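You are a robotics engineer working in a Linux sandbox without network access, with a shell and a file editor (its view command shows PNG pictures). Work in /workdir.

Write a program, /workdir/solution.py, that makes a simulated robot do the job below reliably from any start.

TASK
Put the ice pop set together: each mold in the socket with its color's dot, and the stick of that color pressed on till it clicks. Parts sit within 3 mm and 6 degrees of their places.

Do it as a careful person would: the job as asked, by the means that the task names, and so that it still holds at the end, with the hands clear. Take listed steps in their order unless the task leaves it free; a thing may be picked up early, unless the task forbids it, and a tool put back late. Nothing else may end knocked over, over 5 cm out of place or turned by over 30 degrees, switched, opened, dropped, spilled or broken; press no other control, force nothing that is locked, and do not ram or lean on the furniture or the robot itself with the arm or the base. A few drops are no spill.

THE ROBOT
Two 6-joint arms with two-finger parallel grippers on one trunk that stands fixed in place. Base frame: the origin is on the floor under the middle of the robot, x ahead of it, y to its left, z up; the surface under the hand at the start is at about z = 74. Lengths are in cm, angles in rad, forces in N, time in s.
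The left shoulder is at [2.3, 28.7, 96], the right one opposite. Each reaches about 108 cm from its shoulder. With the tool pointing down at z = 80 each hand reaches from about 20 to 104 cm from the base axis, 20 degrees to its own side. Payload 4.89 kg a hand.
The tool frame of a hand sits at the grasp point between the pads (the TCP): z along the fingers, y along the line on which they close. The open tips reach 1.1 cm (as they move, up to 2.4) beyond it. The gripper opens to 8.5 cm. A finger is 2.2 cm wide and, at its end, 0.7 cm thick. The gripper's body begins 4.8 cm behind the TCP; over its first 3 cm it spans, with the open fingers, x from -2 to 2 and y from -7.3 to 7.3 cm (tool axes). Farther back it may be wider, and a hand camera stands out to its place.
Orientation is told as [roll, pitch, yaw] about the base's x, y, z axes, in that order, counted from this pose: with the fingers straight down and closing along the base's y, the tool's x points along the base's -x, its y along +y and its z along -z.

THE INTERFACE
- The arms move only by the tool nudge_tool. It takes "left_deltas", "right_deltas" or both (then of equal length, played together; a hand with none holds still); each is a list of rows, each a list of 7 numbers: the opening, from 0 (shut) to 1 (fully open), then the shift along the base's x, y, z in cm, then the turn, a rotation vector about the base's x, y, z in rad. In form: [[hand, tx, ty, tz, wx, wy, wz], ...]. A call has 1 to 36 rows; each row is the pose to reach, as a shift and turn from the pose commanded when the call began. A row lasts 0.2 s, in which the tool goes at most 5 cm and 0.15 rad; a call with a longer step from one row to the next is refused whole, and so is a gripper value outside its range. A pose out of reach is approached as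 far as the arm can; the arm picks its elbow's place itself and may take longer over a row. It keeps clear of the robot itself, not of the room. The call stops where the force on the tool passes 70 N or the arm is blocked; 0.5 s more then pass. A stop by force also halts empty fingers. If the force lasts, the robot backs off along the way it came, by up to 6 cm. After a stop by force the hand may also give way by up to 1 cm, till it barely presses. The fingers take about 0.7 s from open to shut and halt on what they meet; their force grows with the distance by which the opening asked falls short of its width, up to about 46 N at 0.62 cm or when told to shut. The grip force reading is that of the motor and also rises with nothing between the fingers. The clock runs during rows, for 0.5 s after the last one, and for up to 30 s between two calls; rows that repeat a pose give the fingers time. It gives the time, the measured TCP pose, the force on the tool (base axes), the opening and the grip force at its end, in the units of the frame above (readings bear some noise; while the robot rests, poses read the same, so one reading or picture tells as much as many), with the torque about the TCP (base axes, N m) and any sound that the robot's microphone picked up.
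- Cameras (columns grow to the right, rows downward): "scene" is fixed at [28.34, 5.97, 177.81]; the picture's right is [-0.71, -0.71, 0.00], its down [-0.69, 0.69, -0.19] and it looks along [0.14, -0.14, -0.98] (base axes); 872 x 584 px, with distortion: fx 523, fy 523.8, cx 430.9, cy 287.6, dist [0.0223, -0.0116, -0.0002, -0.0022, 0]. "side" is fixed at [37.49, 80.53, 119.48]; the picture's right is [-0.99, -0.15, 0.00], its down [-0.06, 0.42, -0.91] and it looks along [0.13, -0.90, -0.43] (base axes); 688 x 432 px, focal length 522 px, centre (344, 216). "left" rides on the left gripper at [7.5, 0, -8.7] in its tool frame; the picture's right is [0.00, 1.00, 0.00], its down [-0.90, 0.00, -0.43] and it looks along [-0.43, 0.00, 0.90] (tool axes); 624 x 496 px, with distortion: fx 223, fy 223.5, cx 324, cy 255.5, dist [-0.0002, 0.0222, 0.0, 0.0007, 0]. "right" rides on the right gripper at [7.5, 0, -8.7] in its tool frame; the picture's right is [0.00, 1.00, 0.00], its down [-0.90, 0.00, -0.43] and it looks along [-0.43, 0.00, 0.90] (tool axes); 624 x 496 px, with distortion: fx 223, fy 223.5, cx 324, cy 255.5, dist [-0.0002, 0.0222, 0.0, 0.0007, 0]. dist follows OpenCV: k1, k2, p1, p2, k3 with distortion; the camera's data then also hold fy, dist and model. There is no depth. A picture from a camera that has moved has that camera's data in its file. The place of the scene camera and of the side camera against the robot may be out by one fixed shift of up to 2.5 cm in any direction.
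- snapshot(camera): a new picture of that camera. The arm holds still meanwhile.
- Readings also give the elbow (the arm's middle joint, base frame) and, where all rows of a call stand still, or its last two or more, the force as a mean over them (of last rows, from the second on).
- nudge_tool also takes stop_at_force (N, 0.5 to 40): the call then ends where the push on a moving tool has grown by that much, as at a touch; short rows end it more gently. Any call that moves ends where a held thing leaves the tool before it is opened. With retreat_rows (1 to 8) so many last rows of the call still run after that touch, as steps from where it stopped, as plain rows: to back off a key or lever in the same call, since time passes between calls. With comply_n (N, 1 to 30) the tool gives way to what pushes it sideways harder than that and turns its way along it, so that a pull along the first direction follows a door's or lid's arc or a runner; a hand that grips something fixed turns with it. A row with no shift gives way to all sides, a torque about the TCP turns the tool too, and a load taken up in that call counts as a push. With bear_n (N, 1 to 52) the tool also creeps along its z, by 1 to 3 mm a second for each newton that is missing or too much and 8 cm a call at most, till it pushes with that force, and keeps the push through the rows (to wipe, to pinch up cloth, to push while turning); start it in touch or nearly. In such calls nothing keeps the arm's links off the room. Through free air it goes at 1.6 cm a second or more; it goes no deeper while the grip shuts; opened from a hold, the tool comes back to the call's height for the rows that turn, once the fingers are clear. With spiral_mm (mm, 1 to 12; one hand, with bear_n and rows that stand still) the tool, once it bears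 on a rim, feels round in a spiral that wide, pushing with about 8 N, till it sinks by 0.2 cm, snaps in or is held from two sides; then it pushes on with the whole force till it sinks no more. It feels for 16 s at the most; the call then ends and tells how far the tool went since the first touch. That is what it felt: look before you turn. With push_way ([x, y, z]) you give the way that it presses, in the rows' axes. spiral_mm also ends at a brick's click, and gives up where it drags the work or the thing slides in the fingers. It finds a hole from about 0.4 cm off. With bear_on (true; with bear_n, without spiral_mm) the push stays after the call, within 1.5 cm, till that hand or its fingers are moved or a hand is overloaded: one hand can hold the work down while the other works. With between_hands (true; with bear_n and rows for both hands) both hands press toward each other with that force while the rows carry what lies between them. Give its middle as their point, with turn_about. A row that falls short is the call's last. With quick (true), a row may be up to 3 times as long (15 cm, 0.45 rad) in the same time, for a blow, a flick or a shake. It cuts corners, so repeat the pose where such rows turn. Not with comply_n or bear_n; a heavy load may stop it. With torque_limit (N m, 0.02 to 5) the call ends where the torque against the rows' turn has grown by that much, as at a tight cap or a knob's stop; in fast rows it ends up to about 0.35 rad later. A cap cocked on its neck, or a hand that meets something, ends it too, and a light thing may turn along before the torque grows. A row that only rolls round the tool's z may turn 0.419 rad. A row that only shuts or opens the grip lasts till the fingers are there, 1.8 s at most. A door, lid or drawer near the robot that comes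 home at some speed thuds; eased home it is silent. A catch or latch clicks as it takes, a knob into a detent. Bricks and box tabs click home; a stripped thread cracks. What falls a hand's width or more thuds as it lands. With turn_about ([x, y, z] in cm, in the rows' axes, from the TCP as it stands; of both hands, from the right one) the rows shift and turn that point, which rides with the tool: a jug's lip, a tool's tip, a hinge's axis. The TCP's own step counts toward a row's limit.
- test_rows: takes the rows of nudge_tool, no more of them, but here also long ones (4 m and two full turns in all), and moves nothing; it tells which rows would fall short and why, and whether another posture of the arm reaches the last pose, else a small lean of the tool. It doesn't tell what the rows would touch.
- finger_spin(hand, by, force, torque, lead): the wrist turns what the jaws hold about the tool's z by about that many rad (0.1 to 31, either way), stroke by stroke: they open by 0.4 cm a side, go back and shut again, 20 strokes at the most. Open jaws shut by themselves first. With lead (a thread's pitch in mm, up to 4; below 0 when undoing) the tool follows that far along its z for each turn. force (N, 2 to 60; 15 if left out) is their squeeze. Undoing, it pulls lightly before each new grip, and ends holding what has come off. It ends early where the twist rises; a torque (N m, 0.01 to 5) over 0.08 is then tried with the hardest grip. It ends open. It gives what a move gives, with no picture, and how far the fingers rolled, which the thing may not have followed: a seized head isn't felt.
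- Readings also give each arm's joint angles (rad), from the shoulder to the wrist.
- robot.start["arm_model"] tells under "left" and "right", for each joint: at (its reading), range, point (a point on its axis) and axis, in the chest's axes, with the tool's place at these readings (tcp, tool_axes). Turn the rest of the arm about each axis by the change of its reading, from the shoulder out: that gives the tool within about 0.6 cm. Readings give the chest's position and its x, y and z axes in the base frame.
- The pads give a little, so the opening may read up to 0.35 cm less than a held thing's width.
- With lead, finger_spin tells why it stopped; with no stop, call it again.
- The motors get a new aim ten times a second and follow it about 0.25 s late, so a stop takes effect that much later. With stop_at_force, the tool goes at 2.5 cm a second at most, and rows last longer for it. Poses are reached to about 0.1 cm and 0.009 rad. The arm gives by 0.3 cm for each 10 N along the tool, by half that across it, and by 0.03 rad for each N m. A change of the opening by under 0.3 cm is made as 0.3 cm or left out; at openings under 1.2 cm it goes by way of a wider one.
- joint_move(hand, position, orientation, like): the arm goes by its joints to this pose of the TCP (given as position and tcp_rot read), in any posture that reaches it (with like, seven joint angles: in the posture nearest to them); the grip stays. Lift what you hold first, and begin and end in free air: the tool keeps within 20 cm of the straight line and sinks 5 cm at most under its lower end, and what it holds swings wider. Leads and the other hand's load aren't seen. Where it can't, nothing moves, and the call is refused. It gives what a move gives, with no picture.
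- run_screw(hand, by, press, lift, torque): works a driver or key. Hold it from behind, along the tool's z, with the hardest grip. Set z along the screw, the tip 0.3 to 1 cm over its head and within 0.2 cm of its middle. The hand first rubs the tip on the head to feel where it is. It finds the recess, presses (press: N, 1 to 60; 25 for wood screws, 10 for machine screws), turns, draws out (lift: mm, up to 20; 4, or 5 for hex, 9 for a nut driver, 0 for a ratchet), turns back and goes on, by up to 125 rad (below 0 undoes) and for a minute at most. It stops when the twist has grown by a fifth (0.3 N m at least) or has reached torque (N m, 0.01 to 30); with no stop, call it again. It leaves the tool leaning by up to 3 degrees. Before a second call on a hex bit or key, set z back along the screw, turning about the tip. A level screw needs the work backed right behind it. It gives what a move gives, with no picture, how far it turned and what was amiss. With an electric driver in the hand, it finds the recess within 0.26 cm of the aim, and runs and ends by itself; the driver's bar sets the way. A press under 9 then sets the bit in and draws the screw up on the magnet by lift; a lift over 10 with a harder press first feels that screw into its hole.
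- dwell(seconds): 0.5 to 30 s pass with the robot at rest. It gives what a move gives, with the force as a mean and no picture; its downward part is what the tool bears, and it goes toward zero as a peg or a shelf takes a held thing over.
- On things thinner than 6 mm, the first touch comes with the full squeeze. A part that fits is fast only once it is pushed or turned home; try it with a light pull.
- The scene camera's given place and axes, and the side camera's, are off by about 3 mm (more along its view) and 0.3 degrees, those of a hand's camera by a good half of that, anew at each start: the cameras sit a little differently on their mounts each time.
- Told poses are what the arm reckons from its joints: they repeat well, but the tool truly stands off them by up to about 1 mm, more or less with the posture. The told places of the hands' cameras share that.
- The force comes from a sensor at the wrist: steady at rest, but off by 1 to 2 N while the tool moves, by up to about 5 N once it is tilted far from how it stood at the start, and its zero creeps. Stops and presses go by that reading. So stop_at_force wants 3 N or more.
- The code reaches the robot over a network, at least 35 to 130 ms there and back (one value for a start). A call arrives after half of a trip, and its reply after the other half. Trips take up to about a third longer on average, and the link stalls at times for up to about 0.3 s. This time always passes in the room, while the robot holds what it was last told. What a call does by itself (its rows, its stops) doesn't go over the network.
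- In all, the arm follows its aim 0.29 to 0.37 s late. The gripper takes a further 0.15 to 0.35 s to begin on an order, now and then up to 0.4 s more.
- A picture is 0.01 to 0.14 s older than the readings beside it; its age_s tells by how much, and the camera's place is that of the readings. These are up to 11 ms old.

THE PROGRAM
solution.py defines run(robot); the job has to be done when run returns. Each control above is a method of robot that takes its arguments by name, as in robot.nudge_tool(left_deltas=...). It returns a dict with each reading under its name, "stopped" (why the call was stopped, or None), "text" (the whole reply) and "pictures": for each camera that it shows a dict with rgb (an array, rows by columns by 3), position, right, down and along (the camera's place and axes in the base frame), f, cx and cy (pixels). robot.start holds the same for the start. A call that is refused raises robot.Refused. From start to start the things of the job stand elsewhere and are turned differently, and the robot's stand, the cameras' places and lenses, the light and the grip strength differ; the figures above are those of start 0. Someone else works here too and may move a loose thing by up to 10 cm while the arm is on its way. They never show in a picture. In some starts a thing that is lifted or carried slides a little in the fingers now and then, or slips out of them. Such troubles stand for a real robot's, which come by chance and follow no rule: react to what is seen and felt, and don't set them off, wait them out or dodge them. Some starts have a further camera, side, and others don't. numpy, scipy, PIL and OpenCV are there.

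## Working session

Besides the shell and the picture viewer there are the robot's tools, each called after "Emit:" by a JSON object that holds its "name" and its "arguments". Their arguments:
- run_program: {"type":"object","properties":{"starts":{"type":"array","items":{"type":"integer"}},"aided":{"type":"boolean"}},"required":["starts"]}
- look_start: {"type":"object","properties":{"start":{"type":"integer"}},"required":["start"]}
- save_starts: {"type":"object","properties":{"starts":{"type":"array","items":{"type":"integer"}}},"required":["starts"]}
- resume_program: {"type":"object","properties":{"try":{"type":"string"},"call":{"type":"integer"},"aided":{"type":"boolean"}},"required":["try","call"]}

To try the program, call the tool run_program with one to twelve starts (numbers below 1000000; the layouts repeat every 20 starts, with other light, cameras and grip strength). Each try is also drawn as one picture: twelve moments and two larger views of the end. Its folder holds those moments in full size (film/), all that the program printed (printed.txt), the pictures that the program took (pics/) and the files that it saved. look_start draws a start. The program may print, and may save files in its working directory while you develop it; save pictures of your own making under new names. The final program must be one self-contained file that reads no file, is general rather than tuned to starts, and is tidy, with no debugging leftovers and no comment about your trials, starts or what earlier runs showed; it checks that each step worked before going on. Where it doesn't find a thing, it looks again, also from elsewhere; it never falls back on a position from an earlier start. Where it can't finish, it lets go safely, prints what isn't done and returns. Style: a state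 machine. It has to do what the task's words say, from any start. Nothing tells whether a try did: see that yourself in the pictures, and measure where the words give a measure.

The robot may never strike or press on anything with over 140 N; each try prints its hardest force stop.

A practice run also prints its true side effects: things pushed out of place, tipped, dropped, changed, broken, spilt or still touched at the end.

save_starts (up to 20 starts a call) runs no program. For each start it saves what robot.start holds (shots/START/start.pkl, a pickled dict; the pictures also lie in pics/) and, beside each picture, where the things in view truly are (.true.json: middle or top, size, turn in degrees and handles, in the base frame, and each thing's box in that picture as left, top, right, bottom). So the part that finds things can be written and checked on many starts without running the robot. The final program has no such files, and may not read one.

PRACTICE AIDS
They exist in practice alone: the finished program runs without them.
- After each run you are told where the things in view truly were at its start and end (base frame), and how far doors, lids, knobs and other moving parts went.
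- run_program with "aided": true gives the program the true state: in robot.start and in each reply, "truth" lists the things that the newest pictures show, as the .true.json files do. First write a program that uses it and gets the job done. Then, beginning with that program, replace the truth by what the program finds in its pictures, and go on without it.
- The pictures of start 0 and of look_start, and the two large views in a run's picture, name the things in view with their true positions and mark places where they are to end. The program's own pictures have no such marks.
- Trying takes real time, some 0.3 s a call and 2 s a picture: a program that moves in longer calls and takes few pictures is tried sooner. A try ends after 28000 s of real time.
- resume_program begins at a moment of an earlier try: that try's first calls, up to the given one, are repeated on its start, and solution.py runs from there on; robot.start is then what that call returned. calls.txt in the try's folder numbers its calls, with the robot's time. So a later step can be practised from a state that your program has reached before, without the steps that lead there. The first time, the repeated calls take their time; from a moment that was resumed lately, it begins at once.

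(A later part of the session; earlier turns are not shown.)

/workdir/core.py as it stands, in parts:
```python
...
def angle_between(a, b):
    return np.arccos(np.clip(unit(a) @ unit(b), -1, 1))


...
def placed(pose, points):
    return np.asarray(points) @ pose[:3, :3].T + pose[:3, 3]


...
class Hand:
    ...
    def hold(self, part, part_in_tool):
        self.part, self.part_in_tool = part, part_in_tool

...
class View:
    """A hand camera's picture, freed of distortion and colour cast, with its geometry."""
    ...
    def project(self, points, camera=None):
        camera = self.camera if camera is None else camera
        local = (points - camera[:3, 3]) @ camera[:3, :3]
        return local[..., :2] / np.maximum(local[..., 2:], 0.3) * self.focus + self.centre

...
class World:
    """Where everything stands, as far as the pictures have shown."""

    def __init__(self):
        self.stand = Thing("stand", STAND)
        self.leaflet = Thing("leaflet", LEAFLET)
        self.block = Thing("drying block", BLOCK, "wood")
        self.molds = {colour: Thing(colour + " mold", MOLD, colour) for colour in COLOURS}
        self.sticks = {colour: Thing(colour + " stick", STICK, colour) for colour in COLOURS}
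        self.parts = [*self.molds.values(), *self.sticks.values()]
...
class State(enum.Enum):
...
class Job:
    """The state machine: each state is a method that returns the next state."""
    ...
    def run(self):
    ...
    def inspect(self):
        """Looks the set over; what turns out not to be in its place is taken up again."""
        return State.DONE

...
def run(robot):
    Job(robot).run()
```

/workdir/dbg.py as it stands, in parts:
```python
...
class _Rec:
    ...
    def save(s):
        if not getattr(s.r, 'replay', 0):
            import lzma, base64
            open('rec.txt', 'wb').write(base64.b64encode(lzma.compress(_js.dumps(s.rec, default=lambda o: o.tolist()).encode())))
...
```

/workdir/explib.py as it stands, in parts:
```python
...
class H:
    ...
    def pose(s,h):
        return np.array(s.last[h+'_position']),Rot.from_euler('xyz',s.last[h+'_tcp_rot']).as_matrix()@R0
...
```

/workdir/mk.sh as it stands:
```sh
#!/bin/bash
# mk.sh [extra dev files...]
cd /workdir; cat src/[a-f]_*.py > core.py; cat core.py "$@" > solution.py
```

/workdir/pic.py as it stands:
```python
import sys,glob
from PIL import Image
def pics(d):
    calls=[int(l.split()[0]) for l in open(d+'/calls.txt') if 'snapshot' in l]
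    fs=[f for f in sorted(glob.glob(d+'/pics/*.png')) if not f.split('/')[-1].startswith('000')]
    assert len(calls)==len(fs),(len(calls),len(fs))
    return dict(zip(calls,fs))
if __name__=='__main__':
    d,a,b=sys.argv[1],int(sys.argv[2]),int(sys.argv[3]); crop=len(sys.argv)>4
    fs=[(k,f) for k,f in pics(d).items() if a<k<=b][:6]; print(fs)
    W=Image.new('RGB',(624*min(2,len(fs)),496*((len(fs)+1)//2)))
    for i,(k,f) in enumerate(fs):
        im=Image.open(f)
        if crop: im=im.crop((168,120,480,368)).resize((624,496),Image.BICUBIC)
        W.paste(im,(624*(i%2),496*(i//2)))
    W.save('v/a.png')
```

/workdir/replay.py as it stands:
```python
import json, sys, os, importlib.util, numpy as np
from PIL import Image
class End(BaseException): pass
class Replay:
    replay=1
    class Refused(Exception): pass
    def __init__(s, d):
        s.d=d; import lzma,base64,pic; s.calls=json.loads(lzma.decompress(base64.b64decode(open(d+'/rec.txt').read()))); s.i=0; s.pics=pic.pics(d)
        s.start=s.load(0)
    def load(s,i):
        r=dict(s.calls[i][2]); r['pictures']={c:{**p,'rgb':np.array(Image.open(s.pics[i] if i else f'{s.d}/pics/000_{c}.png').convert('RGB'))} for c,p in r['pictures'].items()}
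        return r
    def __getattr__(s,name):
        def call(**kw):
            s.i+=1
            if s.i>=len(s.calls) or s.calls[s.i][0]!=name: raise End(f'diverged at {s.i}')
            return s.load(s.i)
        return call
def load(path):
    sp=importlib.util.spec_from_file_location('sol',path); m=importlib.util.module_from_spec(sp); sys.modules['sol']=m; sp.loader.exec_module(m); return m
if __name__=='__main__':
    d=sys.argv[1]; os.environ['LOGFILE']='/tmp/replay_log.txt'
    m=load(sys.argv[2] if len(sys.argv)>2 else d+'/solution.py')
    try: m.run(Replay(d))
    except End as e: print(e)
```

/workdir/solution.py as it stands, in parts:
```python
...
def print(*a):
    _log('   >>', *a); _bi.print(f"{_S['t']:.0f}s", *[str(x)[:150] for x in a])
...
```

Emit:
{"name": "run_program", "arguments": {"starts": [13,15,16,18,19,17,7,27], "aided": true}}

```text
start 13: the program ran to its end; ended at 392 s after 253 calls; force stops 0; side effects: none; picture: runs/010_start13/film.png
truly, at the start (base frame, cm): ice pop stand middle [35.4, -4.8, 75.8], turned -97.0 degrees; red ice pop mold middle [49.6, 11.9, 78.2], turned 33.0 degrees; yellow ice pop mold middle [79.8, 37.1, 78.2], turned -7.0 degrees; green ice pop mold middle [38.3, 37.0, 78.2], turned 37.0 degrees; blue ice pop mold middle [59.2, 33.8, 78.2], turned 113.0 degrees; yellow ice pop stick middle [61.3, 18.2, 76.6], turned 174.0 degrees; green ice pop stick middle [67.4, -13.1, 76.6], turned 78.0 degrees; red ice pop stick middle [60.7, 8.0, 76.6], turned 72.0 degrees; blue ice pop stick middle [42.1, -34.4, 76.6], turned 157.0 degrees; drying block middle [58.0, -14.0, 77.0], turned -90.0 degrees; ice pop leaflet middle [86.6, 9.1, 87.3], turned -97.0 degrees
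truly, at the end (base frame, cm): ice pop stand middle [35.4, -4.8, 75.8], turned -97.0 degrees; red ice pop mold middle [36.6, -1.9, 79.0], turned 121.0 degrees; yellow ice pop mold middle [35.0, -14.2, 79.0], turned -96.0 degrees; green ice pop mold middle [37.3, 4.3, 79.0], turned 68.0 degrees; blue ice pop mold middle [35.8, -7.8, 79.0], turned 54.0 degrees; yellow ice pop stick middle [35.0, -14.2, 82.6], turned 83.0 degrees; green ice pop stick middle [37.3, 4.3, 82.6], turned -97.0 degrees; red ice pop stick middle [36.6, -1.9, 82.6], turned -97.0 degrees; blue ice pop stick middle [35.8, -7.8, 82.6], turned 83.0 degrees; drying block middle [58.0, -14.0, 77.0], turned -90.0 degrees
392s The ice pop set is put together.
392s end 391.5 calls 253 cpu 19.975034011

start 15: the program ran to its end; ended at 378 s after 250 calls; force stops 0; side effects: none; picture: runs/010_start15/film.png
truly, at the start (base frame, cm): ice pop stand middle [40.7, 14.1, 75.8], turned 163.0 degrees; red ice pop mold middle [51.1, 26.3, 78.2], turned -5.0 degrees; yellow ice pop mold middle [68.2, 22.2, 78.2], turned -48.0 degrees; green ice pop mold middle [67.8, 33.3, 78.2], turned -123.0 degrees; blue ice pop mold middle [62.4, 11.6, 78.2], turned 80.0 degrees; yellow ice pop stick middle [59.1, -42.3, 76.6], turned -138.0 degrees; green ice pop stick middle [43.0, -18.7, 76.6], turned -120.0 degrees; red ice pop stick middle [67.6, -2.1, 76.6], turned -95.0 degrees; blue ice pop stick middle [46.5, -0.5, 76.6], turned -9.0 degrees; drying block middle [58.0, -19.0, 77.0], turned -90.0 degrees
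truly, at the end (base frame, cm): ice pop stand middle [40.6, 14.1, 75.8], turned 163.0 degrees; red ice pop mold middle [43.2, 12.4, 79.0], turned -1.0 degrees; yellow ice pop mold middle [31.4, 16.0, 79.0], turned -61.0 degrees; green ice pop mold middle [49.3, 10.7, 79.0], turned -150.0 degrees; blue ice pop mold middle [37.4, 14.2, 79.0], turned 72.0 degrees; yellow ice pop stick middle [31.4, 16.0, 82.6], turned 164.0 degrees; green ice pop stick middle [49.3, 10.7, 82.6], turned 163.0 degrees; red ice pop stick middle [43.2, 12.4, 82.6], turned 164.0 degrees; blue ice pop stick middle [37.4, 14.2, 82.6], turned 163.0 degrees; drying block middle [58.0, -19.0, 77.0], turned -90.0 degrees
378s The ice pop set is put together.
378s end 378.3 calls 250 cpu 16.702723084

start 16: the program ran to its end; ended at 444 s after 280 calls; force stops 0; side effects: none; picture: runs/010_start16/film.png
truly, at the start (base frame, cm): ice pop stand middle [40.4, 5.9, 75.8], turned -45.0 degrees; red ice pop mold middle [48.0, 39.3, 78.2], turned 137.0 degrees; yellow ice pop mold middle [62.1, 24.7, 78.2], turned -179.0 degrees; green ice pop mold middle [64.9, 34.4, 78.2], turned -107.0 degrees; blue ice pop mold middle [44.9, 28.3, 78.2], turned 15.0 degrees; yellow ice pop stick middle [60.7, 6.7, 76.6], turned 179.0 degrees; green ice pop stick middle [68.4, -13.9, 76.6], turned 152.0 degrees; red ice pop stick middle [61.5, -3.7, 76.6], turned 13.0 degrees; blue ice pop stick middle [53.0, -13.6, 76.6], turned 128.0 degrees; drying block middle [53.9, -27.4, 77.0], turned -78.0 degrees; ice pop leaflet middle [85.8, 14.2, 87.3], turned -82.0 degrees
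truly, at the end (base frame, cm): ice pop stand middle [40.4, 5.8, 75.8], turned -45.0 degrees; red ice pop mold middle [38.9, 8.5, 79.0], turned 80.0 degrees; yellow ice pop mold middle [47.5, -0.4, 79.0], turned -179.0 degrees; green ice pop mold middle [34.5, 12.9, 79.0], turned -150.0 degrees; blue ice pop mold middle [43.1, 4.1, 79.0], turned -12.0 degrees; yellow ice pop stick middle [47.5, -0.4, 82.6], turned 134.0 degrees; green ice pop stick middle [34.5, 12.9, 82.6], turned 135.0 degrees; red ice pop stick middle [38.9, 8.5, 82.6], turned -46.0 degrees; blue ice pop stick middle [43.1, 4.1, 82.6], turned 135.0 degrees; drying block middle [53.9, -27.4, 77.0], turned -78.0 degrees
115s insert: the yellow mold stopped 2.71 cm above its seat
444s The ice pop set is put together.
444s end 444.0 calls 280 cpu 23.550502398

start 18: the program ran to its end; ended at 407 s after 262 calls; force stops 0; side effects: none; picture: runs/010_start18/film.png
truly, at the start (base frame, cm): ice pop stand middle [47.1, 13.0, 75.8], turned -30.0 degrees; red ice pop mold middle [45.3, 26.9, 78.2], turned 89.0 degrees; yellow ice pop mold middle [49.1, 37.6, 78.2], turned 166.0 degrees; green ice pop mold middle [66.2, 2.4, 78.2], turned 169.0 degrees; blue ice pop mold middle [59.7, 33.5, 78.2], turned -132.0 degrees; yellow ice pop stick middle [50.3, -9.1, 76.6], turned -97.0 degrees; green ice pop stick middle [70.6, -15.1, 76.6], turned -43.0 degrees; red ice pop stick middle [50.3, -37.2, 76.6], turned 35.0 degrees; blue ice pop stick middle [33.4, -17.3, 76.6], turned 101.0 degrees; drying block middle [58.0, -24.0, 77.0], turned -90.0 degrees; ice pop leaflet middle [87.6, 9.2, 87.3], turned -90.0 degrees
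truly, at the end (base frame, cm): ice pop stand middle [47.0, 12.9, 75.8], turned -30.0 degrees; red ice pop mold middle [44.7, 15.2, 79.0], turned 72.0 degrees; yellow ice pop mold middle [55.4, 9.0, 79.0], turned 136.0 degrees; green ice pop mold middle [39.4, 18.4, 79.0], turned 166.0 degrees; blue ice pop mold middle [50.0, 12.0, 79.0], turned -156.0 degrees; yellow ice pop stick middle [55.4, 9.0, 82.6], turned 150.0 degrees; green ice pop stick middle [39.4, 18.4, 82.6], turned 150.0 degrees; red ice pop stick middle [44.7, 15.2, 82.6], turned 150.0 degrees; blue ice pop stick middle [50.0, 12.0, 82.6], turned 150.0 degrees; drying block middle [58.0, -24.0, 77.0], turned -90.0 degrees
111s insert: the yellow mold stopped 2.70 cm above its seat
407s The ice pop set is put together.
407s end 407.4 calls 262 cpu 17.842567774

start 19: the program ran to its end; ended at 534 s after 353 calls; force stops 0; side effects: none; picture: runs/010_start19/film.png
truly, at the start (base frame, cm): ice pop stand middle [65.3, 4.2, 75.8], turned -88.0 degrees; red ice pop mold middle [53.1, 0.7, 78.2], turned 108.0 degrees; yellow ice pop mold middle [43.4, 4.5, 78.2], turned 131.0 degrees; green ice pop mold middle [78.2, 11.8, 78.2], turned -130.0 degrees; blue ice pop mold middle [74.6, -0.5, 78.2], turned 4.0 degrees; yellow ice pop stick middle [80.7, -16.0, 76.6], turned -86.0 degrees; green ice pop stick middle [50.2, -14.5, 76.6], turned 149.0 degrees; red ice pop stick middle [56.7, -33.9, 76.6], turned -71.0 degrees; blue ice pop stick middle [88.8, -37.9, 76.6], turned -72.0 degrees; drying block middle [68.0, -29.0, 77.0], turned -90.0 degrees
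truly, at the end (base frame, cm): ice pop stand middle [65.3, 4.2, 75.8], turned -88.0 degrees; red ice pop mold middle [66.1, 7.3, 79.0], turned 8.0 degrees; yellow ice pop mold middle [66.6, -5.2, 79.0], turned 132.0 degrees; green ice pop mold middle [65.8, 13.5, 79.0], turned -148.0 degrees; blue ice pop mold middle [66.3, 1.3, 79.0], turned 1.0 degrees; yellow ice pop stick middle [66.6, -5.2, 82.6], turned 92.0 degrees; green ice pop stick middle [65.8, 13.5, 82.6], turned -88.0 degrees; red ice pop stick middle [66.1, 7.3, 82.6], turned -88.0 degrees; blue ice pop stick middle [66.3, 1.3, 82.6], turned 93.0 degrees; drying block middle [68.0, -29.0, 77.0], turned -90.0 degrees
54s insert: the red mold slipped out of the right hand
157s carry: the yellow mold slipped out of the left hand
306s approach: the green stick is not where it was
455s pick: the blue stick slipped out of the right hand
534s The ice pop set is put together.
534s end 533.5 calls 353 cpu 35.099229751

start 17: the program ran to its end; ended at 610 s after 366 calls; force stops 0; side effects: none; picture: runs/010_start17/film.png
truly, at the start (base frame, cm): ice pop stand middle [48.2, 2.3, 75.8], turned -99.0 degrees; red ice pop mold middle [68.2, -9.7, 78.2], turned -169.0 degrees; yellow ice pop mold middle [66.2, 26.1, 78.2], turned -178.0 degrees; green ice pop mold middle [71.2, 10.7, 78.2], turned -148.0 degrees; blue ice pop mold middle [41.6, 21.8, 78.2], turned -33.0 degrees; yellow ice pop stick middle [70.7, -32.5, 76.6], turned -44.0 degrees; green ice pop stick middle [66.3, 1.0, 76.6], turned 39.0 degrees; red ice pop stick middle [46.8, -19.3, 76.6], turned 51.0 degrees; blue ice pop stick middle [47.8, -43.0, 76.6], turned -100.0 degrees; ice pop leaflet middle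 [86.2, 13.1, 87.3], turned -92.0 degrees; drying block middle [63.0, -30.9, 77.0], turned -89.0 degrees
truly, at the end (base frame, cm): ice pop stand middle [48.2, 2.3, 75.8], turned -99.0 degrees; red ice pop mold middle [49.6, 5.3, 79.0], turned -176.0 degrees; yellow ice pop mold middle [54.6, 2.2, 75.9], turned 0.0 degrees; green ice pop mold middle [50.4, 11.3, 79.0], turned 64.0 degrees; blue ice pop mold middle [48.5, -0.8, 79.0], turned -131.0 degrees; yellow ice pop stick middle [70.7, -32.5, 76.6], turned -44.0 degrees; green ice pop stick middle [64.6, 5.5, 75.9], turned 131.0 degrees; red ice pop stick middle [49.6, 5.3, 82.6], turned 81.0 degrees; blue ice pop stick middle [48.5, -0.8, 82.6], turned 81.0 degrees; drying block middle [63.0, -30.9, 77.0], turned -89.0 degrees
83s pick: the green mold slipped out of the left hand
134s pick: the green mold slipped out of the right hand
212s carry: the yellow mold slipped out of the left hand
270s pick: the red stick slipped out of the right hand
300s hand_over: the red stick slipped out of the right hand
411s approach: the green stick is not where it was
433s approach: the green stick is not where it was
453s approach: the green stick is not where it was
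471s approach: the green stick is not where it was
492s approach: the green stick is not where it was
513s approach: the green stick is not where it was
533s approach: the green stick is not where it was
610s Not done: yellow mold, green stick, yellow stick
610s end 610.4 calls 366 cpu 64.277005924

start 7: the program ran to its end; ended at 378 s after 251 calls; force stops 0; side effects: none; picture: runs/010_start7/film.png
truly, at the start (base frame, cm): ice pop stand middle [45.7, 3.0, 75.8], turned -70.0 degrees; red ice pop mold middle [69.7, 31.6, 78.2], turned -19.0 degrees; yellow ice pop mold middle [68.7, 3.4, 78.2], turned -93.0 degrees; green ice pop mold middle [58.8, 44.9, 78.2], turned -155.0 degrees; blue ice pop mold middle [44.6, 24.6, 78.2], turned -129.0 degrees; yellow ice pop stick middle [40.0, -41.9, 76.6], turned 145.0 degrees; green ice pop stick middle [66.3, -6.6, 76.6], turned 0.0 degrees; red ice pop stick middle [41.3, -25.2, 76.6], turned -72.0 degrees; blue ice pop stick middle [71.5, -32.9, 76.6], turned 100.0 degrees; drying block middle [58.0, -24.0, 77.0], turned -90.0 degrees; ice pop leaflet middle [85.5, 2.2, 87.3], turned -95.0 degrees
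truly, at the end (base frame, cm): ice pop stand middle [45.7, 3.1, 75.8], turned -70.0 degrees; red ice pop mold middle [45.4, 6.4, 79.0], turned 87.0 degrees; yellow ice pop mold middle [49.7, -5.5, 79.0], turned 88.0 degrees; green ice pop mold middle [43.2, 12.0, 79.0], turned 156.0 degrees; blue ice pop mold middle [47.5, 0.4, 79.0], turned -154.0 degrees; yellow ice pop stick middle [49.7, -5.5, 82.6], turned 110.0 degrees; green ice pop stick middle [43.2, 12.0, 82.6], turned -70.0 degrees; red ice pop stick middle [45.4, 6.4, 82.6], turned -70.0 degrees; blue ice pop stick middle [47.5, 0.4, 82.6], turned 110.0 degrees; drying block middle [58.0, -24.0, 77.0], turned -90.0 degrees; ice pop leaflet middle [85.5, 2.2, 87.3], turned -95.0 degrees
378s The ice pop set is put together.
378s end 377.6 calls 251 cpu 16.431458712

start 27: the program ran to its end; ended at 399 s after 262 calls; force stops 0; side effects: none; picture: runs/010_start27/film.png
truly, at the start (base frame, cm): ice pop stand middle [45.7, 3.0, 75.8], turned -70.0 degrees; red ice pop mold middle [69.7, 31.6, 78.2], turned -19.0 degrees; yellow ice pop mold middle [68.7, 3.4, 78.2], turned -93.0 degrees; green ice pop mold middle [58.8, 44.9, 78.2], turned -155.0 degrees; blue ice pop mold middle [44.6, 24.6, 78.2], turned -129.0 degrees; yellow ice pop stick middle [40.0, -41.9, 76.6], turned 145.0 degrees; green ice pop stick middle [66.3, -6.6, 76.6], turned 0.0 degrees; red ice pop stick middle [41.3, -25.2, 76.6], turned -72.0 degrees; blue ice pop stick middle [71.5, -32.9, 76.6], turned 100.0 degrees; drying block middle [58.0, -24.0, 77.0], turned -90.0 degrees; ice pop leaflet middle [85.5, 2.2, 87.3], turned -95.0 degrees
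truly, at the end (base frame, cm): ice pop stand middle [45.7, 3.0, 75.8], turned -70.0 degrees; red ice pop mold middle [45.3, 6.2, 79.0], turned 91.0 degrees; yellow ice pop mold middle [49.7, -5.6, 79.0], turned -135.0 degrees; green ice pop mold middle [43.3, 11.9, 79.0], turned 175.0 degrees; blue ice pop mold middle [47.4, 0.4, 79.0], turned -153.0 degrees; yellow ice pop stick middle [49.7, -5.6, 82.6], turned 110.0 degrees; green ice pop stick middle [43.3, 11.9, 82.6], turned -70.0 degrees; red ice pop stick middle [45.3, 6.2, 82.6], turned -70.0 degrees; blue ice pop stick middle [47.4, 0.4, 82.6], turned 110.0 degrees; drying block middle [58.0, -24.0, 77.0], turned -90.0 degrees; ice pop leaflet middle [85.5, 2.2, 87.3], turned -95.0 degrees
399s The ice pop set is put together.
399s end 399.0 calls 262 cpu 24.944470784
```

```bash
cd /workdir && ls -la runs/010_start17 | grep rec; grep -E "yellow mold|green stick" runs/010_start17/log.txt | cut -c1-170 | awk 'NR>8' | head -32
```

```text
[208s #130-137 cpu 0.2] pick left w 4.09 F [ 0.2 -0.1 -0.8] yellow mold: [66.1  26.24 94.81] tilt 1 err [0.   0.14 0.21] 0.6 in-tool [-0.   -0.    8.59] [-0. -0.]
[212s #137-138 cpu 0.0] carry left w 3.64 F [-0.2  0.1 -0.5] yellow mold: [57.01  9.89 94.73] tilt 0 err [ 3.11  7.59 18.83] -86.7 in-tool [-0.   -0.    8.59] [-0. -0.]
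   >> carry: the yellow mold slipped out of the left hand
[213s #138-139 cpu 0.0] recover left w 5.63 F [-0.2  0.2 -0.5] yellow mold: None
[213s #139-139 cpu 0.0] choose yellow mold: None | left FIT along 8.5 open 6.0 tilt 1
     yellow mold: [54.55  2.22 75.93] tilt 85 err [-0.05  0.02  0.03] -2.1
     green stick: [64.58  5.49 75.97] tilt 72 err [-0.02 -0.01  0.07] -0.2
     yellow mold: [54.57  2.2  75.94] tilt 85 err [-0.03 -0.    0.04] -2.0
     green stick: [64.59  5.48 75.95] tilt 72 err [-0.01 -0.02  0.05] -0.2
     yellow mold: [54.57  2.18 75.9 ] tilt 88 err [-0.03 -0.02 -0.  ] 0.7
     green stick: [64.58  5.48 75.95] tilt 72 err [-0.02 -0.02  0.05] -0.2
[402s #256-256 cpu 1.1] choose green stick: [64.58  5.48 75.95] tilt 72 err [-0.02 -0.02  0.05] -0.2 | left HAND_OVER along -2.4 open 3.0 tilt 14
[411s #256-259 cpu 0.6] approach green stick: None | left HAND_OVER along -2.4 open 3.0 tilt 14
   >> approach: the green stick is not where it was
[411s #259-259 cpu 0.0] recover left w 2.95 F [-0.6  0.9 -0.4] green stick: None
[411s #259-259 cpu 0.0] choose green stick: None | left HAND_OVER along -2.4 open 3.0 tilt 14
     yellow mold: [54.57  2.21 75.9 ] tilt 88 err [-0.03  0.01 -0.  ] 0.7
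     green stick: [64.6   5.49 75.97] tilt 72 err [-0.   -0.01  0.07] -0.2
[423s #267-267 cpu 1.0] choose green stick: [64.6   5.49 75.97] tilt 72 err [-0.   -0.01  0.07] -0.2 | left HAND_OVER along -2.4 open 3.0 tilt 14
[433s #267-270 cpu 0.4] approach green stick: None | left HAND_OVER along -2.4 open 3.0 tilt 14
   >> approach: the green stick is not where it was
[433s #270-270 cpu 0.0] recover left w 3.01 F [-0.5  0.5 -0.8] green stick: None
[433s #270-270 cpu 0.0] choose green stick: None | left HAND_OVER along -2.4 open 3.0 tilt 14
     yellow mold: [54.54  2.19 75.95] tilt 85 err [-0.06 -0.01  0.05] -2.1
     green stick: [64.58  5.49 75.92] tilt 72 err [-0.02 -0.01  0.02] -0.3
[443s #278-278 cpu 1.1] choose green stick: [64.58  5.49 75.92] tilt 72 err [-0.02 -0.01  0.02] -0.3 | left HAND_OVER along -2.4 open 3.0 tilt 14
[453s #278-281 cpu 0.7] approach green stick: None | left HAND_OVER along -2.4 open 3.0 tilt 14
   >> approach: the green stick is not where it was
[453s #281-281 cpu 0.0] recover left w 3.04 F [-0.5  0.3 -0.6] green stick: None
[453s #281-281 cpu 0.0] choose green stick: None | left HAND_OVER along -2.4 open 3.0 tilt 14
     yellow mold: [54.56  2.2  75.93] tilt 85 err [-0.04  0.    0.03] -2.1
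     green stick: [64.57  5.49 75.98] tilt 72 err [-0.03 -0.01  0.08] -0.2
```

```bash
cd /workdir && sed -i "s/if not getattr(s.r, 'replay', 0):/if getattr(s.r, 'replay', 0) != 1:/" dbg.py && python pic.py runs/010_start17 252 259
```

```text
[(256, 'runs/010_start17/pics/295_left.png'), (259, 'runs/010_start17/pics/299_left.png')]
```

View /workdir/v/a.png

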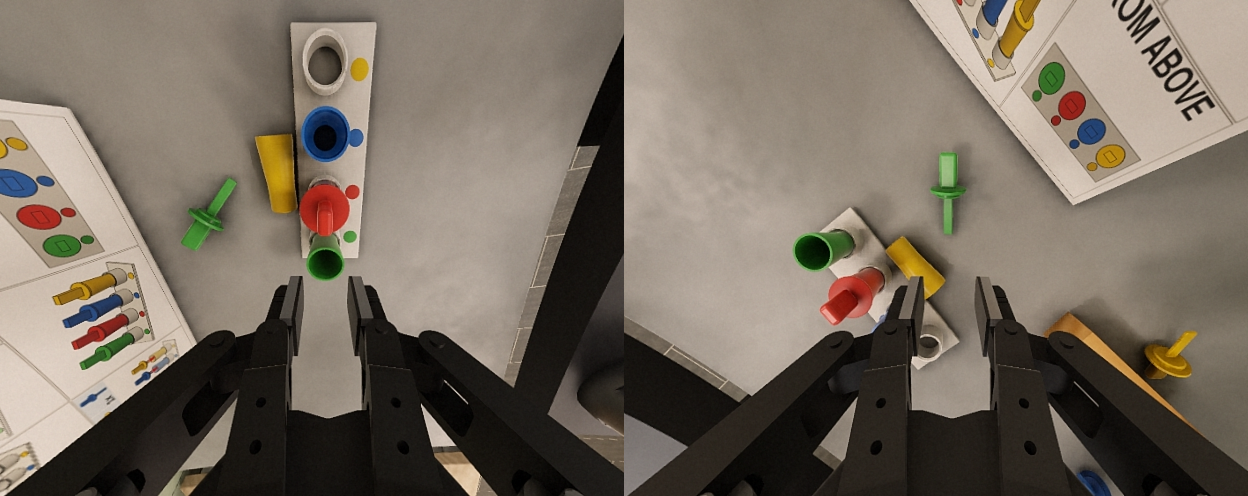

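```bash
cd /workdir && grep -E "green stick" runs/010_start19/log.txt | cut -c1-150 | sed -n '3,9p'; grep -B2 -A3 "above its seat" runs/010_start16/log.txt runs/010_start18/log.txt -h| cut -c1-190; python pic.py runs/010_start19 $(grep -B1 "not where" runs/010_start19/log.txt | head -1 | sed 's/.*#\([0-9]*\)-\([0-9]*\).*/\1 \2/')
```

```text
     green stick: [ 50.16 -14.38  76.84] tilt 109 err [-0.04  0.12  0.24] 3.0
[304s #204-204 cpu 0.1] choose green stick: [ 50.16 -14.38  76.84] tilt 109 err [-0.04  0.12  0.24] 3.0 | right HAND_OVER along -3.2 open 2.3 tilt 3
[306s #204-206 cpu 0.6] approach green stick: None | right HAND_OVER along -3.2 open 2.3 tilt 3
   >> approach: the green stick is not where it was
[306s #206-206 cpu 0.0] recover right w 2.29 F [-0.5 -0.7  0.1] green stick: None
[306s #206-206 cpu 0.0] choose green stick: None | right HAND_OVER along -3.2 open 2.3 tilt 3
     green stick: [ 50.1  -14.4   77.06] tilt 107 err [-0.1   0.1   0.46] 1.2
[108s #66-73 cpu 0.2] pick left w 3.99 F [-0.3 -0.3 -1. ] yellow mold: [62.1  24.73 94.81] tilt 1 err [-0.    0.03  0.21] 0.7 in-tool [-0.    0.    8.59] [-0.  0.]
[111s #73-75 cpu 0.3] carry left w 3.99 F [ 0.  -0.1 -1.2] yellow mold: [47.6  -0.09 94.79] tilt 1 err [-0.    0.11  0.29] -0.4 in-tool [0.05 0.02 8.5 ] [0.33 0.26]
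   >> insert: the yellow mold stopped 2.71 cm above its seat
[117s #75-80 cpu 0.1] insert left w 3.93 F [-0.2 -0.4 -1. ] yellow mold: [47.57 -0.06 94.77] tilt 0 err [0.07 0.04 0.27] -0.9 in-tool [0.22 0.02 8.49] [-1.38  0.09]
[118s #80-82 cpu 0.1] carry left w 3.93 F [-0.4  0.1 -0.7] yellow mold: [47.55 -0.04 94.83] tilt 1 err [0.05 0.06 0.33] -0.4 in-tool [0.22 0.01 8.4 ] [-0.9   0.25]
[142s #82-87 cpu 0.1] insert left w 3.93 F [ 2.1 -1.2  6.4] yellow mold: [47.48 -0.2  78.92] tilt 1 err [ 0.08  0.   -0.18] -0.4 in-tool [0.32 0.02 8.45] [-2.11  0.25]
--
[103s #66-73 cpu 0.2] pick left w 3.92 F [ 0.3 -0.2 -1. ] yellow mold: [49.03 37.64 94.79] tilt 1 err [-0.17  0.04  0.19] 0.5 in-tool [-0.    0.    8.59] [-0.  0.]
[106s #73-75 cpu 0.1] carry left w 3.92 F [ 0.  -0.4 -0.8] yellow mold: [55.68  9.15 94.79] tilt 0 err [-0.02  0.15  0.19] -0.7 in-tool [-0.08  0.    8.54] [0.11 0.3 ]
   >> insert: the yellow mold stopped 2.70 cm above its seat
[113s #75-80 cpu 0.1] insert left w 3.92 F [ 0.1  0.4 -0.8] yellow mold: [55.42  9.15 94.74] tilt 0 err [-0.08  0.05  0.24] -1.9 in-tool [ 0.05 -0.02  8.51] [-1.45  0.21]
[114s #80-82 cpu 0.1] carry left w 3.92 F [ 0.   0.1 -0.7] yellow mold: [55.42  9.14 94.72] tilt 1 err [-0.08  0.04  0.22] -0.6 in-tool [-0.05 -0.04  8.51] [0.02 0.38]
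[137s #82-87 cpu 0.1] insert left w 3.92 F [ 0.  -7.1  8.2] yellow mold: [55.43  8.95 79.04] tilt 1 err [ 0.03  0.05 -0.06] 0.8 in-tool [ 0.09 -0.04  8.51] [-1.71  0.46]
[(206, 'runs/010_start19/pics/240_right.png')]
```

View /workdir/v/a.png

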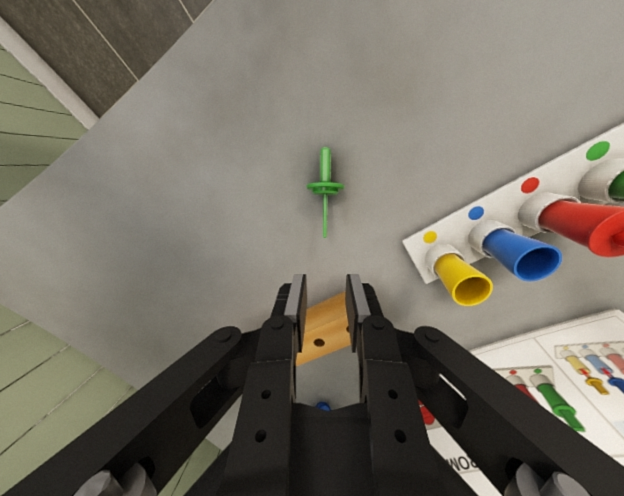

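```bash
cd /workdir && ./mk.sh dbg.py; python -c "import solution"
```

```text
(no output)
```

Emit:
{"name": "run_program", "arguments": {"starts": [17,19,16,12,37,43], "aided": true}}

```text
start 17: the program ran to its end; ended at 424 s after 267 calls; force stops 0; side effects: none; picture: runs/011_start17/film.png
truly, at the start (base frame, cm): ice pop stand middle [48.2, 2.3, 75.8], turned -99.0 degrees; red ice pop mold middle [68.2, -9.7, 78.2], turned -169.0 degrees; yellow ice pop mold middle [66.2, 26.1, 78.2], turned -178.0 degrees; green ice pop mold middle [71.2, 10.7, 78.2], turned -148.0 degrees; blue ice pop mold middle [41.6, 21.8, 78.2], turned -33.0 degrees; yellow ice pop stick middle [70.7, -32.5, 76.6], turned -44.0 degrees; green ice pop stick middle [66.3, 1.0, 76.6], turned 39.0 degrees; red ice pop stick middle [46.8, -19.3, 76.6], turned 51.0 degrees; blue ice pop stick middle [47.8, -43.0, 76.6], turned -100.0 degrees; ice pop leaflet middle [86.2, 13.1, 87.3], turned -92.0 degrees; drying block middle [63.0, -30.9, 77.0], turned -89.0 degrees
truly, at the end (base frame, cm): ice pop stand middle [48.2, 2.3, 75.8], turned -99.0 degrees; red ice pop mold middle [49.6, 5.3, 79.0], turned 112.0 degrees; yellow ice pop mold middle [47.6, -7.0, 79.0], turned 90.0 degrees; green ice pop mold middle [73.5, 4.1, 75.9], turned -15.0 degrees; blue ice pop mold middle [48.5, -0.9, 79.0], turned -54.0 degrees; yellow ice pop stick middle [47.6, -7.0, 82.6], turned -99.0 degrees; green ice pop stick middle [65.2, 0.3, 76.5], turned 86.0 degrees; red ice pop stick middle [49.6, 5.3, 82.6], turned -99.0 degrees; blue ice pop stick middle [48.5, -0.9, 82.6], turned 81.0 degrees; drying block middle [63.0, -30.9, 77.0], turned -89.0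 degrees
52s pick: the red mold slipped out of the right hand
128s pick: the green mold slipped out of the left hand
146s approach: there is no clear grasp on the green mold
275s pick: the yellow stick slipped out of the right hand
292s approach: there is no clear grasp on the green mold
424s Not done: green mold, green stick
424s end 423.9 calls 267 cpu 28.487126887

start 19: the program ran to its end; ended at 456 s after 312 calls; force stops 0; side effects: none; picture: runs/011_start19/film.png
truly, at the start (base frame, cm): ice pop stand middle [65.3, 4.2, 75.8], turned -88.0 degrees; red ice pop mold middle [53.1, 0.7, 78.2], turned 108.0 degrees; yellow ice pop mold middle [43.4, 4.5, 78.2], turned 131.0 degrees; green ice pop mold middle [78.2, 11.8, 78.2], turned -130.0 degrees; blue ice pop mold middle [74.6, -0.5, 78.2], turned 4.0 degrees; yellow ice pop stick middle [80.7, -16.0, 76.6], turned -86.0 degrees; green ice pop stick middle [50.2, -14.5, 76.6], turned 149.0 degrees; red ice pop stick middle [56.7, -33.9, 76.6], turned -71.0 degrees; blue ice pop stick middle [88.8, -37.9, 76.6], turned -72.0 degrees; drying block middle [68.0, -29.0, 77.0], turned -90.0 degrees
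truly, at the end (base frame, cm): ice pop stand middle [65.3, 4.2, 75.8], turned -88.0 degrees; red ice pop mold middle [66.0, 7.4, 79.0], turned -158.0 degrees; yellow ice pop mold middle [66.4, -5.2, 79.0], turned -28.0 degrees; green ice pop mold middle [65.8, 13.5, 79.0], turned -135.0 degrees; blue ice pop mold middle [66.3, 1.3, 79.0], turned 1.0 degrees; yellow ice pop stick middle [66.4, -5.2, 82.6], turned 92.0 degrees; green ice pop stick middle [65.8, 13.5, 82.6], turned -88.0 degrees; red ice pop stick middle [66.0, 7.4, 82.6], turned -88.0 degrees; blue ice pop stick middle [66.3, 1.3, 82.6], turned 92.0 degrees; drying block middle [68.0, -29.0, 77.0], turned -90.0 degrees
56s insert: the red mold slipped out of the right hand
255s approach: the green stick is not where it was
456s The ice pop set is put together.
456s end 456.1 calls 312 cpu 29.211597706

start 16: the program ran to its end; ended at 429 s after 283 calls; force stops 0; side effects: none; picture: runs/011_start16/film.png
truly, at the start (base frame, cm): ice pop stand middle [40.4, 5.9, 75.8], turned -45.0 degrees; red ice pop mold middle [48.0, 39.3, 78.2], turned 137.0 degrees; yellow ice pop mold middle [62.1, 24.7, 78.2], turned -179.0 degrees; green ice pop mold middle [64.9, 34.4, 78.2], turned -107.0 degrees; blue ice pop mold middle [44.9, 28.3, 78.2], turned 15.0 degrees; yellow ice pop stick middle [60.7, 6.7, 76.6], turned 179.0 degrees; green ice pop stick middle [68.4, -13.9, 76.6], turned 152.0 degrees; red ice pop stick middle [61.5, -3.7, 76.6], turned 13.0 degrees; blue ice pop stick middle [53.0, -13.6, 76.6], turned 128.0 degrees; drying block middle [53.9, -27.4, 77.0], turned -78.0 degrees; ice pop leaflet middle [85.8, 14.2, 87.3], turned -82.0 degrees
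truly, at the end (base frame, cm): ice pop stand middle [40.2, 5.9, 75.8], turned -45.0 degrees; red ice pop mold middle [38.5, 8.6, 79.0], turned 74.0 degrees; yellow ice pop mold middle [47.5, -0.2, 79.0], turned 158.0 degrees; green ice pop mold middle [34.3, 13.0, 79.0], turned -150.0 degrees; blue ice pop mold middle [42.9, 4.4, 79.0], turned -14.0 degrees; yellow ice pop stick middle [47.5, -0.2, 82.6], turned 135.0 degrees; green ice pop stick middle [34.3, 13.0, 82.6], turned 136.0 degrees; red ice pop stick middle [38.5, 8.6, 82.6], turned -46.0 degrees; blue ice pop stick middle [42.9, 4.4, 82.6], turned 136.0 degrees; drying block middle [53.9, -27.4, 77.0], turned -78.0 degrees
429s The ice pop set is put together.
429s end 429.0 calls 283 cpu 24.20531668

start 12: the program ran to its end; ended at 344 s after 243 calls; force stops 0; side effects: none; picture: runs/011_start12/film.png
truly, at the start (base frame, cm): ice pop stand middle [70.1, -4.1, 75.8], turned -1.0 degrees; red ice pop mold middle [56.2, 13.9, 78.2], turned -79.0 degrees; yellow ice pop mold middle [77.0, 37.6, 78.2], turned 146.0 degrees; green ice pop mold middle [59.6, 27.2, 78.2], turned 96.0 degrees; blue ice pop mold middle [69.0, 16.4, 78.2], turned -170.0 degrees; yellow ice pop stick middle [55.4, -26.2, 76.5], turned 102.0 degrees; green ice pop stick middle [85.6, -14.8, 76.4], turned 114.0 degrees; red ice pop stick middle [68.7, -21.5, 79.9], turned -11.0 degrees; blue ice pop stick middle [85.2, -26.2, 76.6], turned 95.0 degrees; drying block middle [69.7, -33.7, 77.0], turned -89.0 degrees
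truly, at the end (base frame, cm): ice pop stand middle [70.2, -4.1, 75.8], turned -1.0 degrees; red ice pop mold middle [67.0, -3.3, 79.0], turned -68.0 degrees; yellow ice pop mold middle [79.6, -3.4, 79.0], turned 119.0 degrees; green ice pop mold middle [60.8, -3.2, 79.0], turned 76.0 degrees; blue ice pop mold middle [73.2, -3.3, 79.0], turned -172.0 degrees; yellow ice pop stick middle [79.6, -3.4, 82.6], turned 180.0 degrees; green ice pop stick middle [60.8, -3.2, 82.6], turned 179.0 degrees; red ice pop stick middle [67.0, -3.3, 82.6], turned 0.0 degrees; blue ice pop stick middle [73.2, -3.3, 82.6], turned 179.0 degrees; drying block middle [69.7, -33.7, 77.0], turned -89.0 degrees
344s The ice pop set is put together.
344s end 344.0 calls 243 cpu 16.274948493

start 37: the program ran to its end; ended at 392 s after 258 calls; force stops 0; side effects: none; picture: runs/011_start37/film.png
truly, at the start (base frame, cm): ice pop stand middle [48.2, 2.3, 75.8], turned -99.0 degrees; red ice pop mold middle [68.2, -9.7, 78.2], turned -169.0 degrees; yellow ice pop mold middle [66.2, 26.1, 78.2], turned -178.0 degrees; green ice pop mold middle [71.2, 10.7, 78.2], turned -148.0 degrees; blue ice pop mold middle [41.6, 21.8, 78.2], turned -33.0 degrees; yellow ice pop stick middle [70.7, -32.5, 76.6], turned -44.0 degrees; green ice pop stick middle [66.3, 1.0, 76.6], turned 39.0 degrees; red ice pop stick middle [46.8, -19.3, 76.6], turned 51.0 degrees; blue ice pop stick middle [47.8, -43.0, 76.6], turned -100.0 degrees; drying block middle [63.0, -30.9, 77.0], turned -89.0 degrees; ice pop leaflet middle [86.2, 13.1, 87.3], turned -92.0 degrees
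truly, at the end (base frame, cm): ice pop stand middle [48.2, 2.3, 75.8], turned -99.0 degrees; red ice pop mold middle [49.5, 5.4, 79.0], turned -178.0 degrees; yellow ice pop mold middle [47.7, -7.1, 79.0], turned -16.0 degrees; green ice pop mold middle [50.4, 11.3, 79.0], turned -59.0 degrees; blue ice pop mold middle [48.5, -1.0, 79.0], turned -57.0 degrees; yellow ice pop stick middle [47.7, -7.1, 82.6], turned 81.0 degrees; green ice pop stick middle [50.4, 11.3, 82.6], turned -99.0 degrees; red ice pop stick middle [49.5, 5.4, 82.6], turned -99.0 degrees; blue ice pop stick middle [48.5, -1.0, 82.6], turned 81.0 degrees; drying block middle [63.0, -30.9, 77.0], turned -89.0 degrees
392s The ice pop set is put together.
392s end 392.2 calls 258 cpu 14.9587611

start 43: the program ran to its end; ended at 468 s after 300 calls; force stops 0; side effects: none; picture: runs/011_start43/film.png
truly, at the start (base frame, cm): ice pop stand middle [55.6, 8.4, 75.8], turned 19.0 degrees; red ice pop mold middle [67.7, 29.5, 78.2], turned -162.0 degrees; yellow ice pop mold middle [78.4, 21.1, 78.2], turned 43.0 degrees; green ice pop mold middle [51.9, 28.0, 78.2], turned 52.0 degrees; blue ice pop mold middle [54.2, 35.6, 78.2], turned -37.0 degrees; yellow ice pop stick middle [53.7, -29.2, 76.6], turned -95.0 degrees; green ice pop stick middle [54.4, -8.1, 76.6], turned 70.0 degrees; red ice pop stick middle [76.2, 6.5, 76.6], turned 162.0 degrees; blue ice pop stick middle [77.0, -26.7, 76.6], turned 40.0 degrees; drying block middle [68.0, -19.0, 77.0], turned -90.0 degrees; ice pop leaflet middle [94.2, 16.8, 87.3], turned -90.0 degrees
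truly, at the end (base frame, cm): ice pop stand middle [55.6, 8.4, 75.8], turned 19.0 degrees; red ice pop mold middle [52.3, 8.1, 79.0], turned 40.0 degrees; yellow ice pop mold middle [64.1, 12.3, 79.0], turned 89.0 degrees; green ice pop mold middle [46.6, 6.1, 79.0], turned 27.0 degrees; blue ice pop mold middle [58.3, 10.1, 79.0], turned -15.0 degrees; yellow ice pop stick middle [64.1, 12.3, 82.6], turned -161.0 degrees; green ice pop stick middle [46.6, 6.1, 82.6], turned 19.0 degrees; red ice pop stick middle [52.3, 8.1, 82.6], turned -161.0 degrees; blue ice pop stick middle [58.3, 10.1, 82.6], turned -161.0 degrees; drying block middle [68.0, -19.0, 77.0], turned -90.0 degrees; ice pop leaflet middle [94.2, 16.8, 87.3], turned -90.0 degrees
112s carry: the yellow mold slipped out of the left hand
468s The ice pop set is put together.
468s end 467.6 calls 300 cpu 25.434562854
```

```bash
cd /workdir && ls -la runs/011_start17 | grep rec; time python replay.py runs/011_start17 | tail -3; grep -B3 -A1 "no clear grasp" runs/011_start17/log.txt | head -8 | cut -c1-170;  python pic.py runs/011_start17 $(grep -B1 "no clear" runs/011_start17/log.txt | head -1 | sed 's/.*#\([0-9]*\)-\([0-9]*\).*/\1 \2/')
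```

```text
-rw-r--r--  1 agent agent   20376 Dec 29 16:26 rec.txt
292s approach: there is no clear grasp on the green mold
424s Not done: green mold, green stick
424s end 423.9 calls 267 cpu 27.468626175
     walls -72.0 inf
[139s #92-92 cpu 0.5] choose green mold: [73.47  4.05 75.85] tilt 86 err [-0.03 -0.05 -0.05] -0.9 | right SET_ASIDE along 7.0 open 5.0 tilt 0
[146s #92-94 cpu 0.7] approach right w 5.0 F [-0.2 -0.2  1. ] green mold: [73.44  4.08 75.78] tilt 87 err [-0.06 -0.02 -0.12] -0.3
   >> approach: there is no clear grasp on the green mold
[146s #94-94 cpu 0.0] recover right w 5.0 F [-0.2 -0.2  1. ] green mold: [73.44  4.08 75.78] tilt 87 err [-0.06 -0.02 -0.12] -0.3
--
     walls -72.0 inf
[286s #187-187 cpu 0.6] choose green mold: [73.44  4.08 75.88] tilt 86 err [-0.06 -0.02 -0.02] -1.5 | right SET_ASIDE along 7.0 open 5.0 tilt 0
[(94, 'runs/011_start17/pics/116_right.png')]
real	0m26.678s
user	0m27.236s
sys	0m0.294s
```

View /workdir/v/a.png

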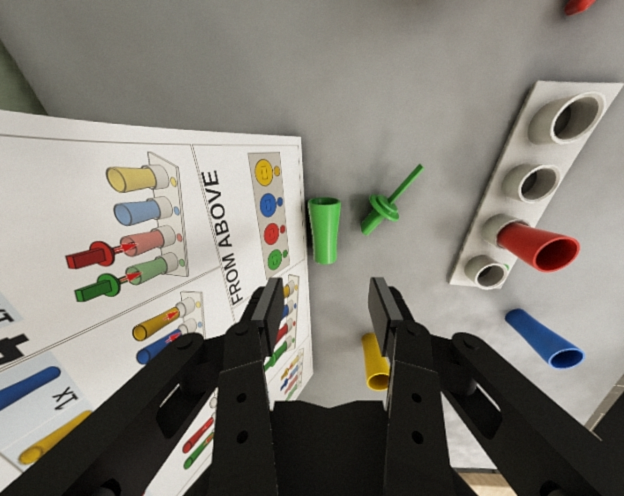

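```bash
cd /workdir && mkdir -p cases && cat > dump.py <<'E'
import sys, os, pickle, inspect, copy, numpy as np
import replay
def dump(d):
    os.environ['LOGFILE']='/tmp/replay_log%d.txt'%os.getpid()
    m=replay.load(d+'/solution.py'); R=replay.Replay(d); out=[]
    old=m.Job.look
    def look(self,hand):
        v=old(self,hand); r=R.calls[R.i][2]
        st=[f.function for f in inspect.stack() if f.function.upper() in m.State.__members__]
        w=self.world
        out.append(dict(run=d,call=R.i,state=st[0],cam=hand.name,pic=r['pictures'][hand.name],file=R.pics[R.i],part=self.part and self.part.name,
          truth={t['name'].replace('ice pop ',''):t for t in r.get('truth',[])},
          hands={h.name:dict(pose=h.pose,width=h.width,mount=h.mount,part=h.part and h.part.name,pit=h.part_in_tool) for h in self.hands},
          things={t.name:(t.pose,t.fitted) for t in (w.stand,w.leaflet,w.block,*w.parts)},slots=dict(w.slots),walls=(w.right_wall,w.back_wall)))
        return v
    m.Job.look=look
    so=sys.stdout; sys.stdout=open(os.devnull,'w')
    try: m.run(R)
    except replay.End as e: print(e,file=so)
    sys.stdout=so
    start={k:v for k,v in R.start.items() if k!='pictures'}
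    pickle.dump((start,out),open('cases/'+d.split('/')[-1]+'.pkl','wb')); print(d,len(out))
for d in sys.argv[1:]: dump(d)
E
cat > caselib.py <<'E'
import pickle, glob, numpy as np
from PIL import Image
import core as C
np.set_printoptions(precision=2, suppress=True, linewidth=200)
class Rb: pass
def cases(pat='*', states=None):
    for f in sorted(glob.glob(f'cases/{pat}.pkl')):
        start,cs=pickle.load(open(f,'rb'))
        for c in cs:
            if states is None or c['state'] in states: c['start']=start; yield c
def build(c):
    r=Rb(); r.start=c['start']; j=C.Job(r); w=j.world
    T={t.name:t for t in (w.stand,w.leaflet,w.block,*w.parts)}
    for n,(p,f) in c['things'].items(): T[n].pose=p; T[n].fitted=f
    w.slots=c['slots']; w.right_wall,w.back_wall=c['walls']
    for h in j.hands:
        s=c['hands'][h.name]; h.pose=h.aim=s['pose']; h.width=h.opening=s['width']; h.mount=s['mount']; h.hold(T.get(s['part']),s['pit'])
    h=j.hands[c['cam']=='right']; j.hand=h; j.part=T.get(c['part']); j.T=T
    v=C.View({**c['pic'],'rgb':np.array(Image.open(c['file']).convert('RGB'))},h)
    return j,h,v
def err(c,th):
    t=c['truth'].get(th.name)
    if t is None or th.pose is None: return np.full(4,np.nan)
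    return np.r_[C.placed(th.pose,th.shape.middle)-t['centre'], np.degrees(C.angle_between(th.pose[:3,2],C.Z))-t['tilt']]
E
export OMP_NUM_THREADS=1 OPENBLAS_NUM_THREADS=1; ls -d runs/011_* | xargs -P2 -n1 python dump.py
```

```text
runs/011_start12 58
runs/011_start16 69
runs/011_start17 70
runs/011_start19 81
runs/011_start37 60
runs/011_start43 71
```

```bash
cd /workdir && cat > e1.py <<'E'
from caselib import *
import cv2
sel=[]
for c in cases('011_start19',('approach',)):
    if c['part']=='green stick': sel.append(c); break
for c in cases('011_start16',('insert',)):
    if c['part'] in('yellow mold','green mold','blue mold'): sel.append(c)
rows=[]
for c in sel[:4]:
    j,h,v=build(c); col=c['part'].split()[0]
    im=np.array(Image.open(c['file']).convert('RGB'))
    p=v.project(C.placed(j.part.pose,j.part.shape.middle)).astype(int)
    if c['state']=='insert': p=np.array([324,245])
    s=np.s_[p[1]-50:p[1]+50,p[0]-50:p[0]+50]
    sat=v.chroma/np.maximum(v.light+v.chroma*0.45,1e-3)
    a=cv2.resize(im[s],(300,300),interpolation=cv2.INTER_NEAREST)
    b=cv2.resize(cv2.applyColorMap((np.clip(sat[s]/0.5,0,1)*255).astype(np.uint8),cv2.COLORMAP_JET)[...,::-1],(300,300),interpolation=cv2.INTER_NEAREST)
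    m=cv2.resize(np.dstack([v.masks[col][s]*255,v.plain[s]*100,v.blind[s]*255]).astype(np.uint8),(300,300),interpolation=cv2.INTER_NEAREST)
    rows.append(np.vstack([a,b,m]))
Image.fromarray(np.hstack(rows)).save('v/a.png')
E
python e1.py
```

```text
(no output)
```

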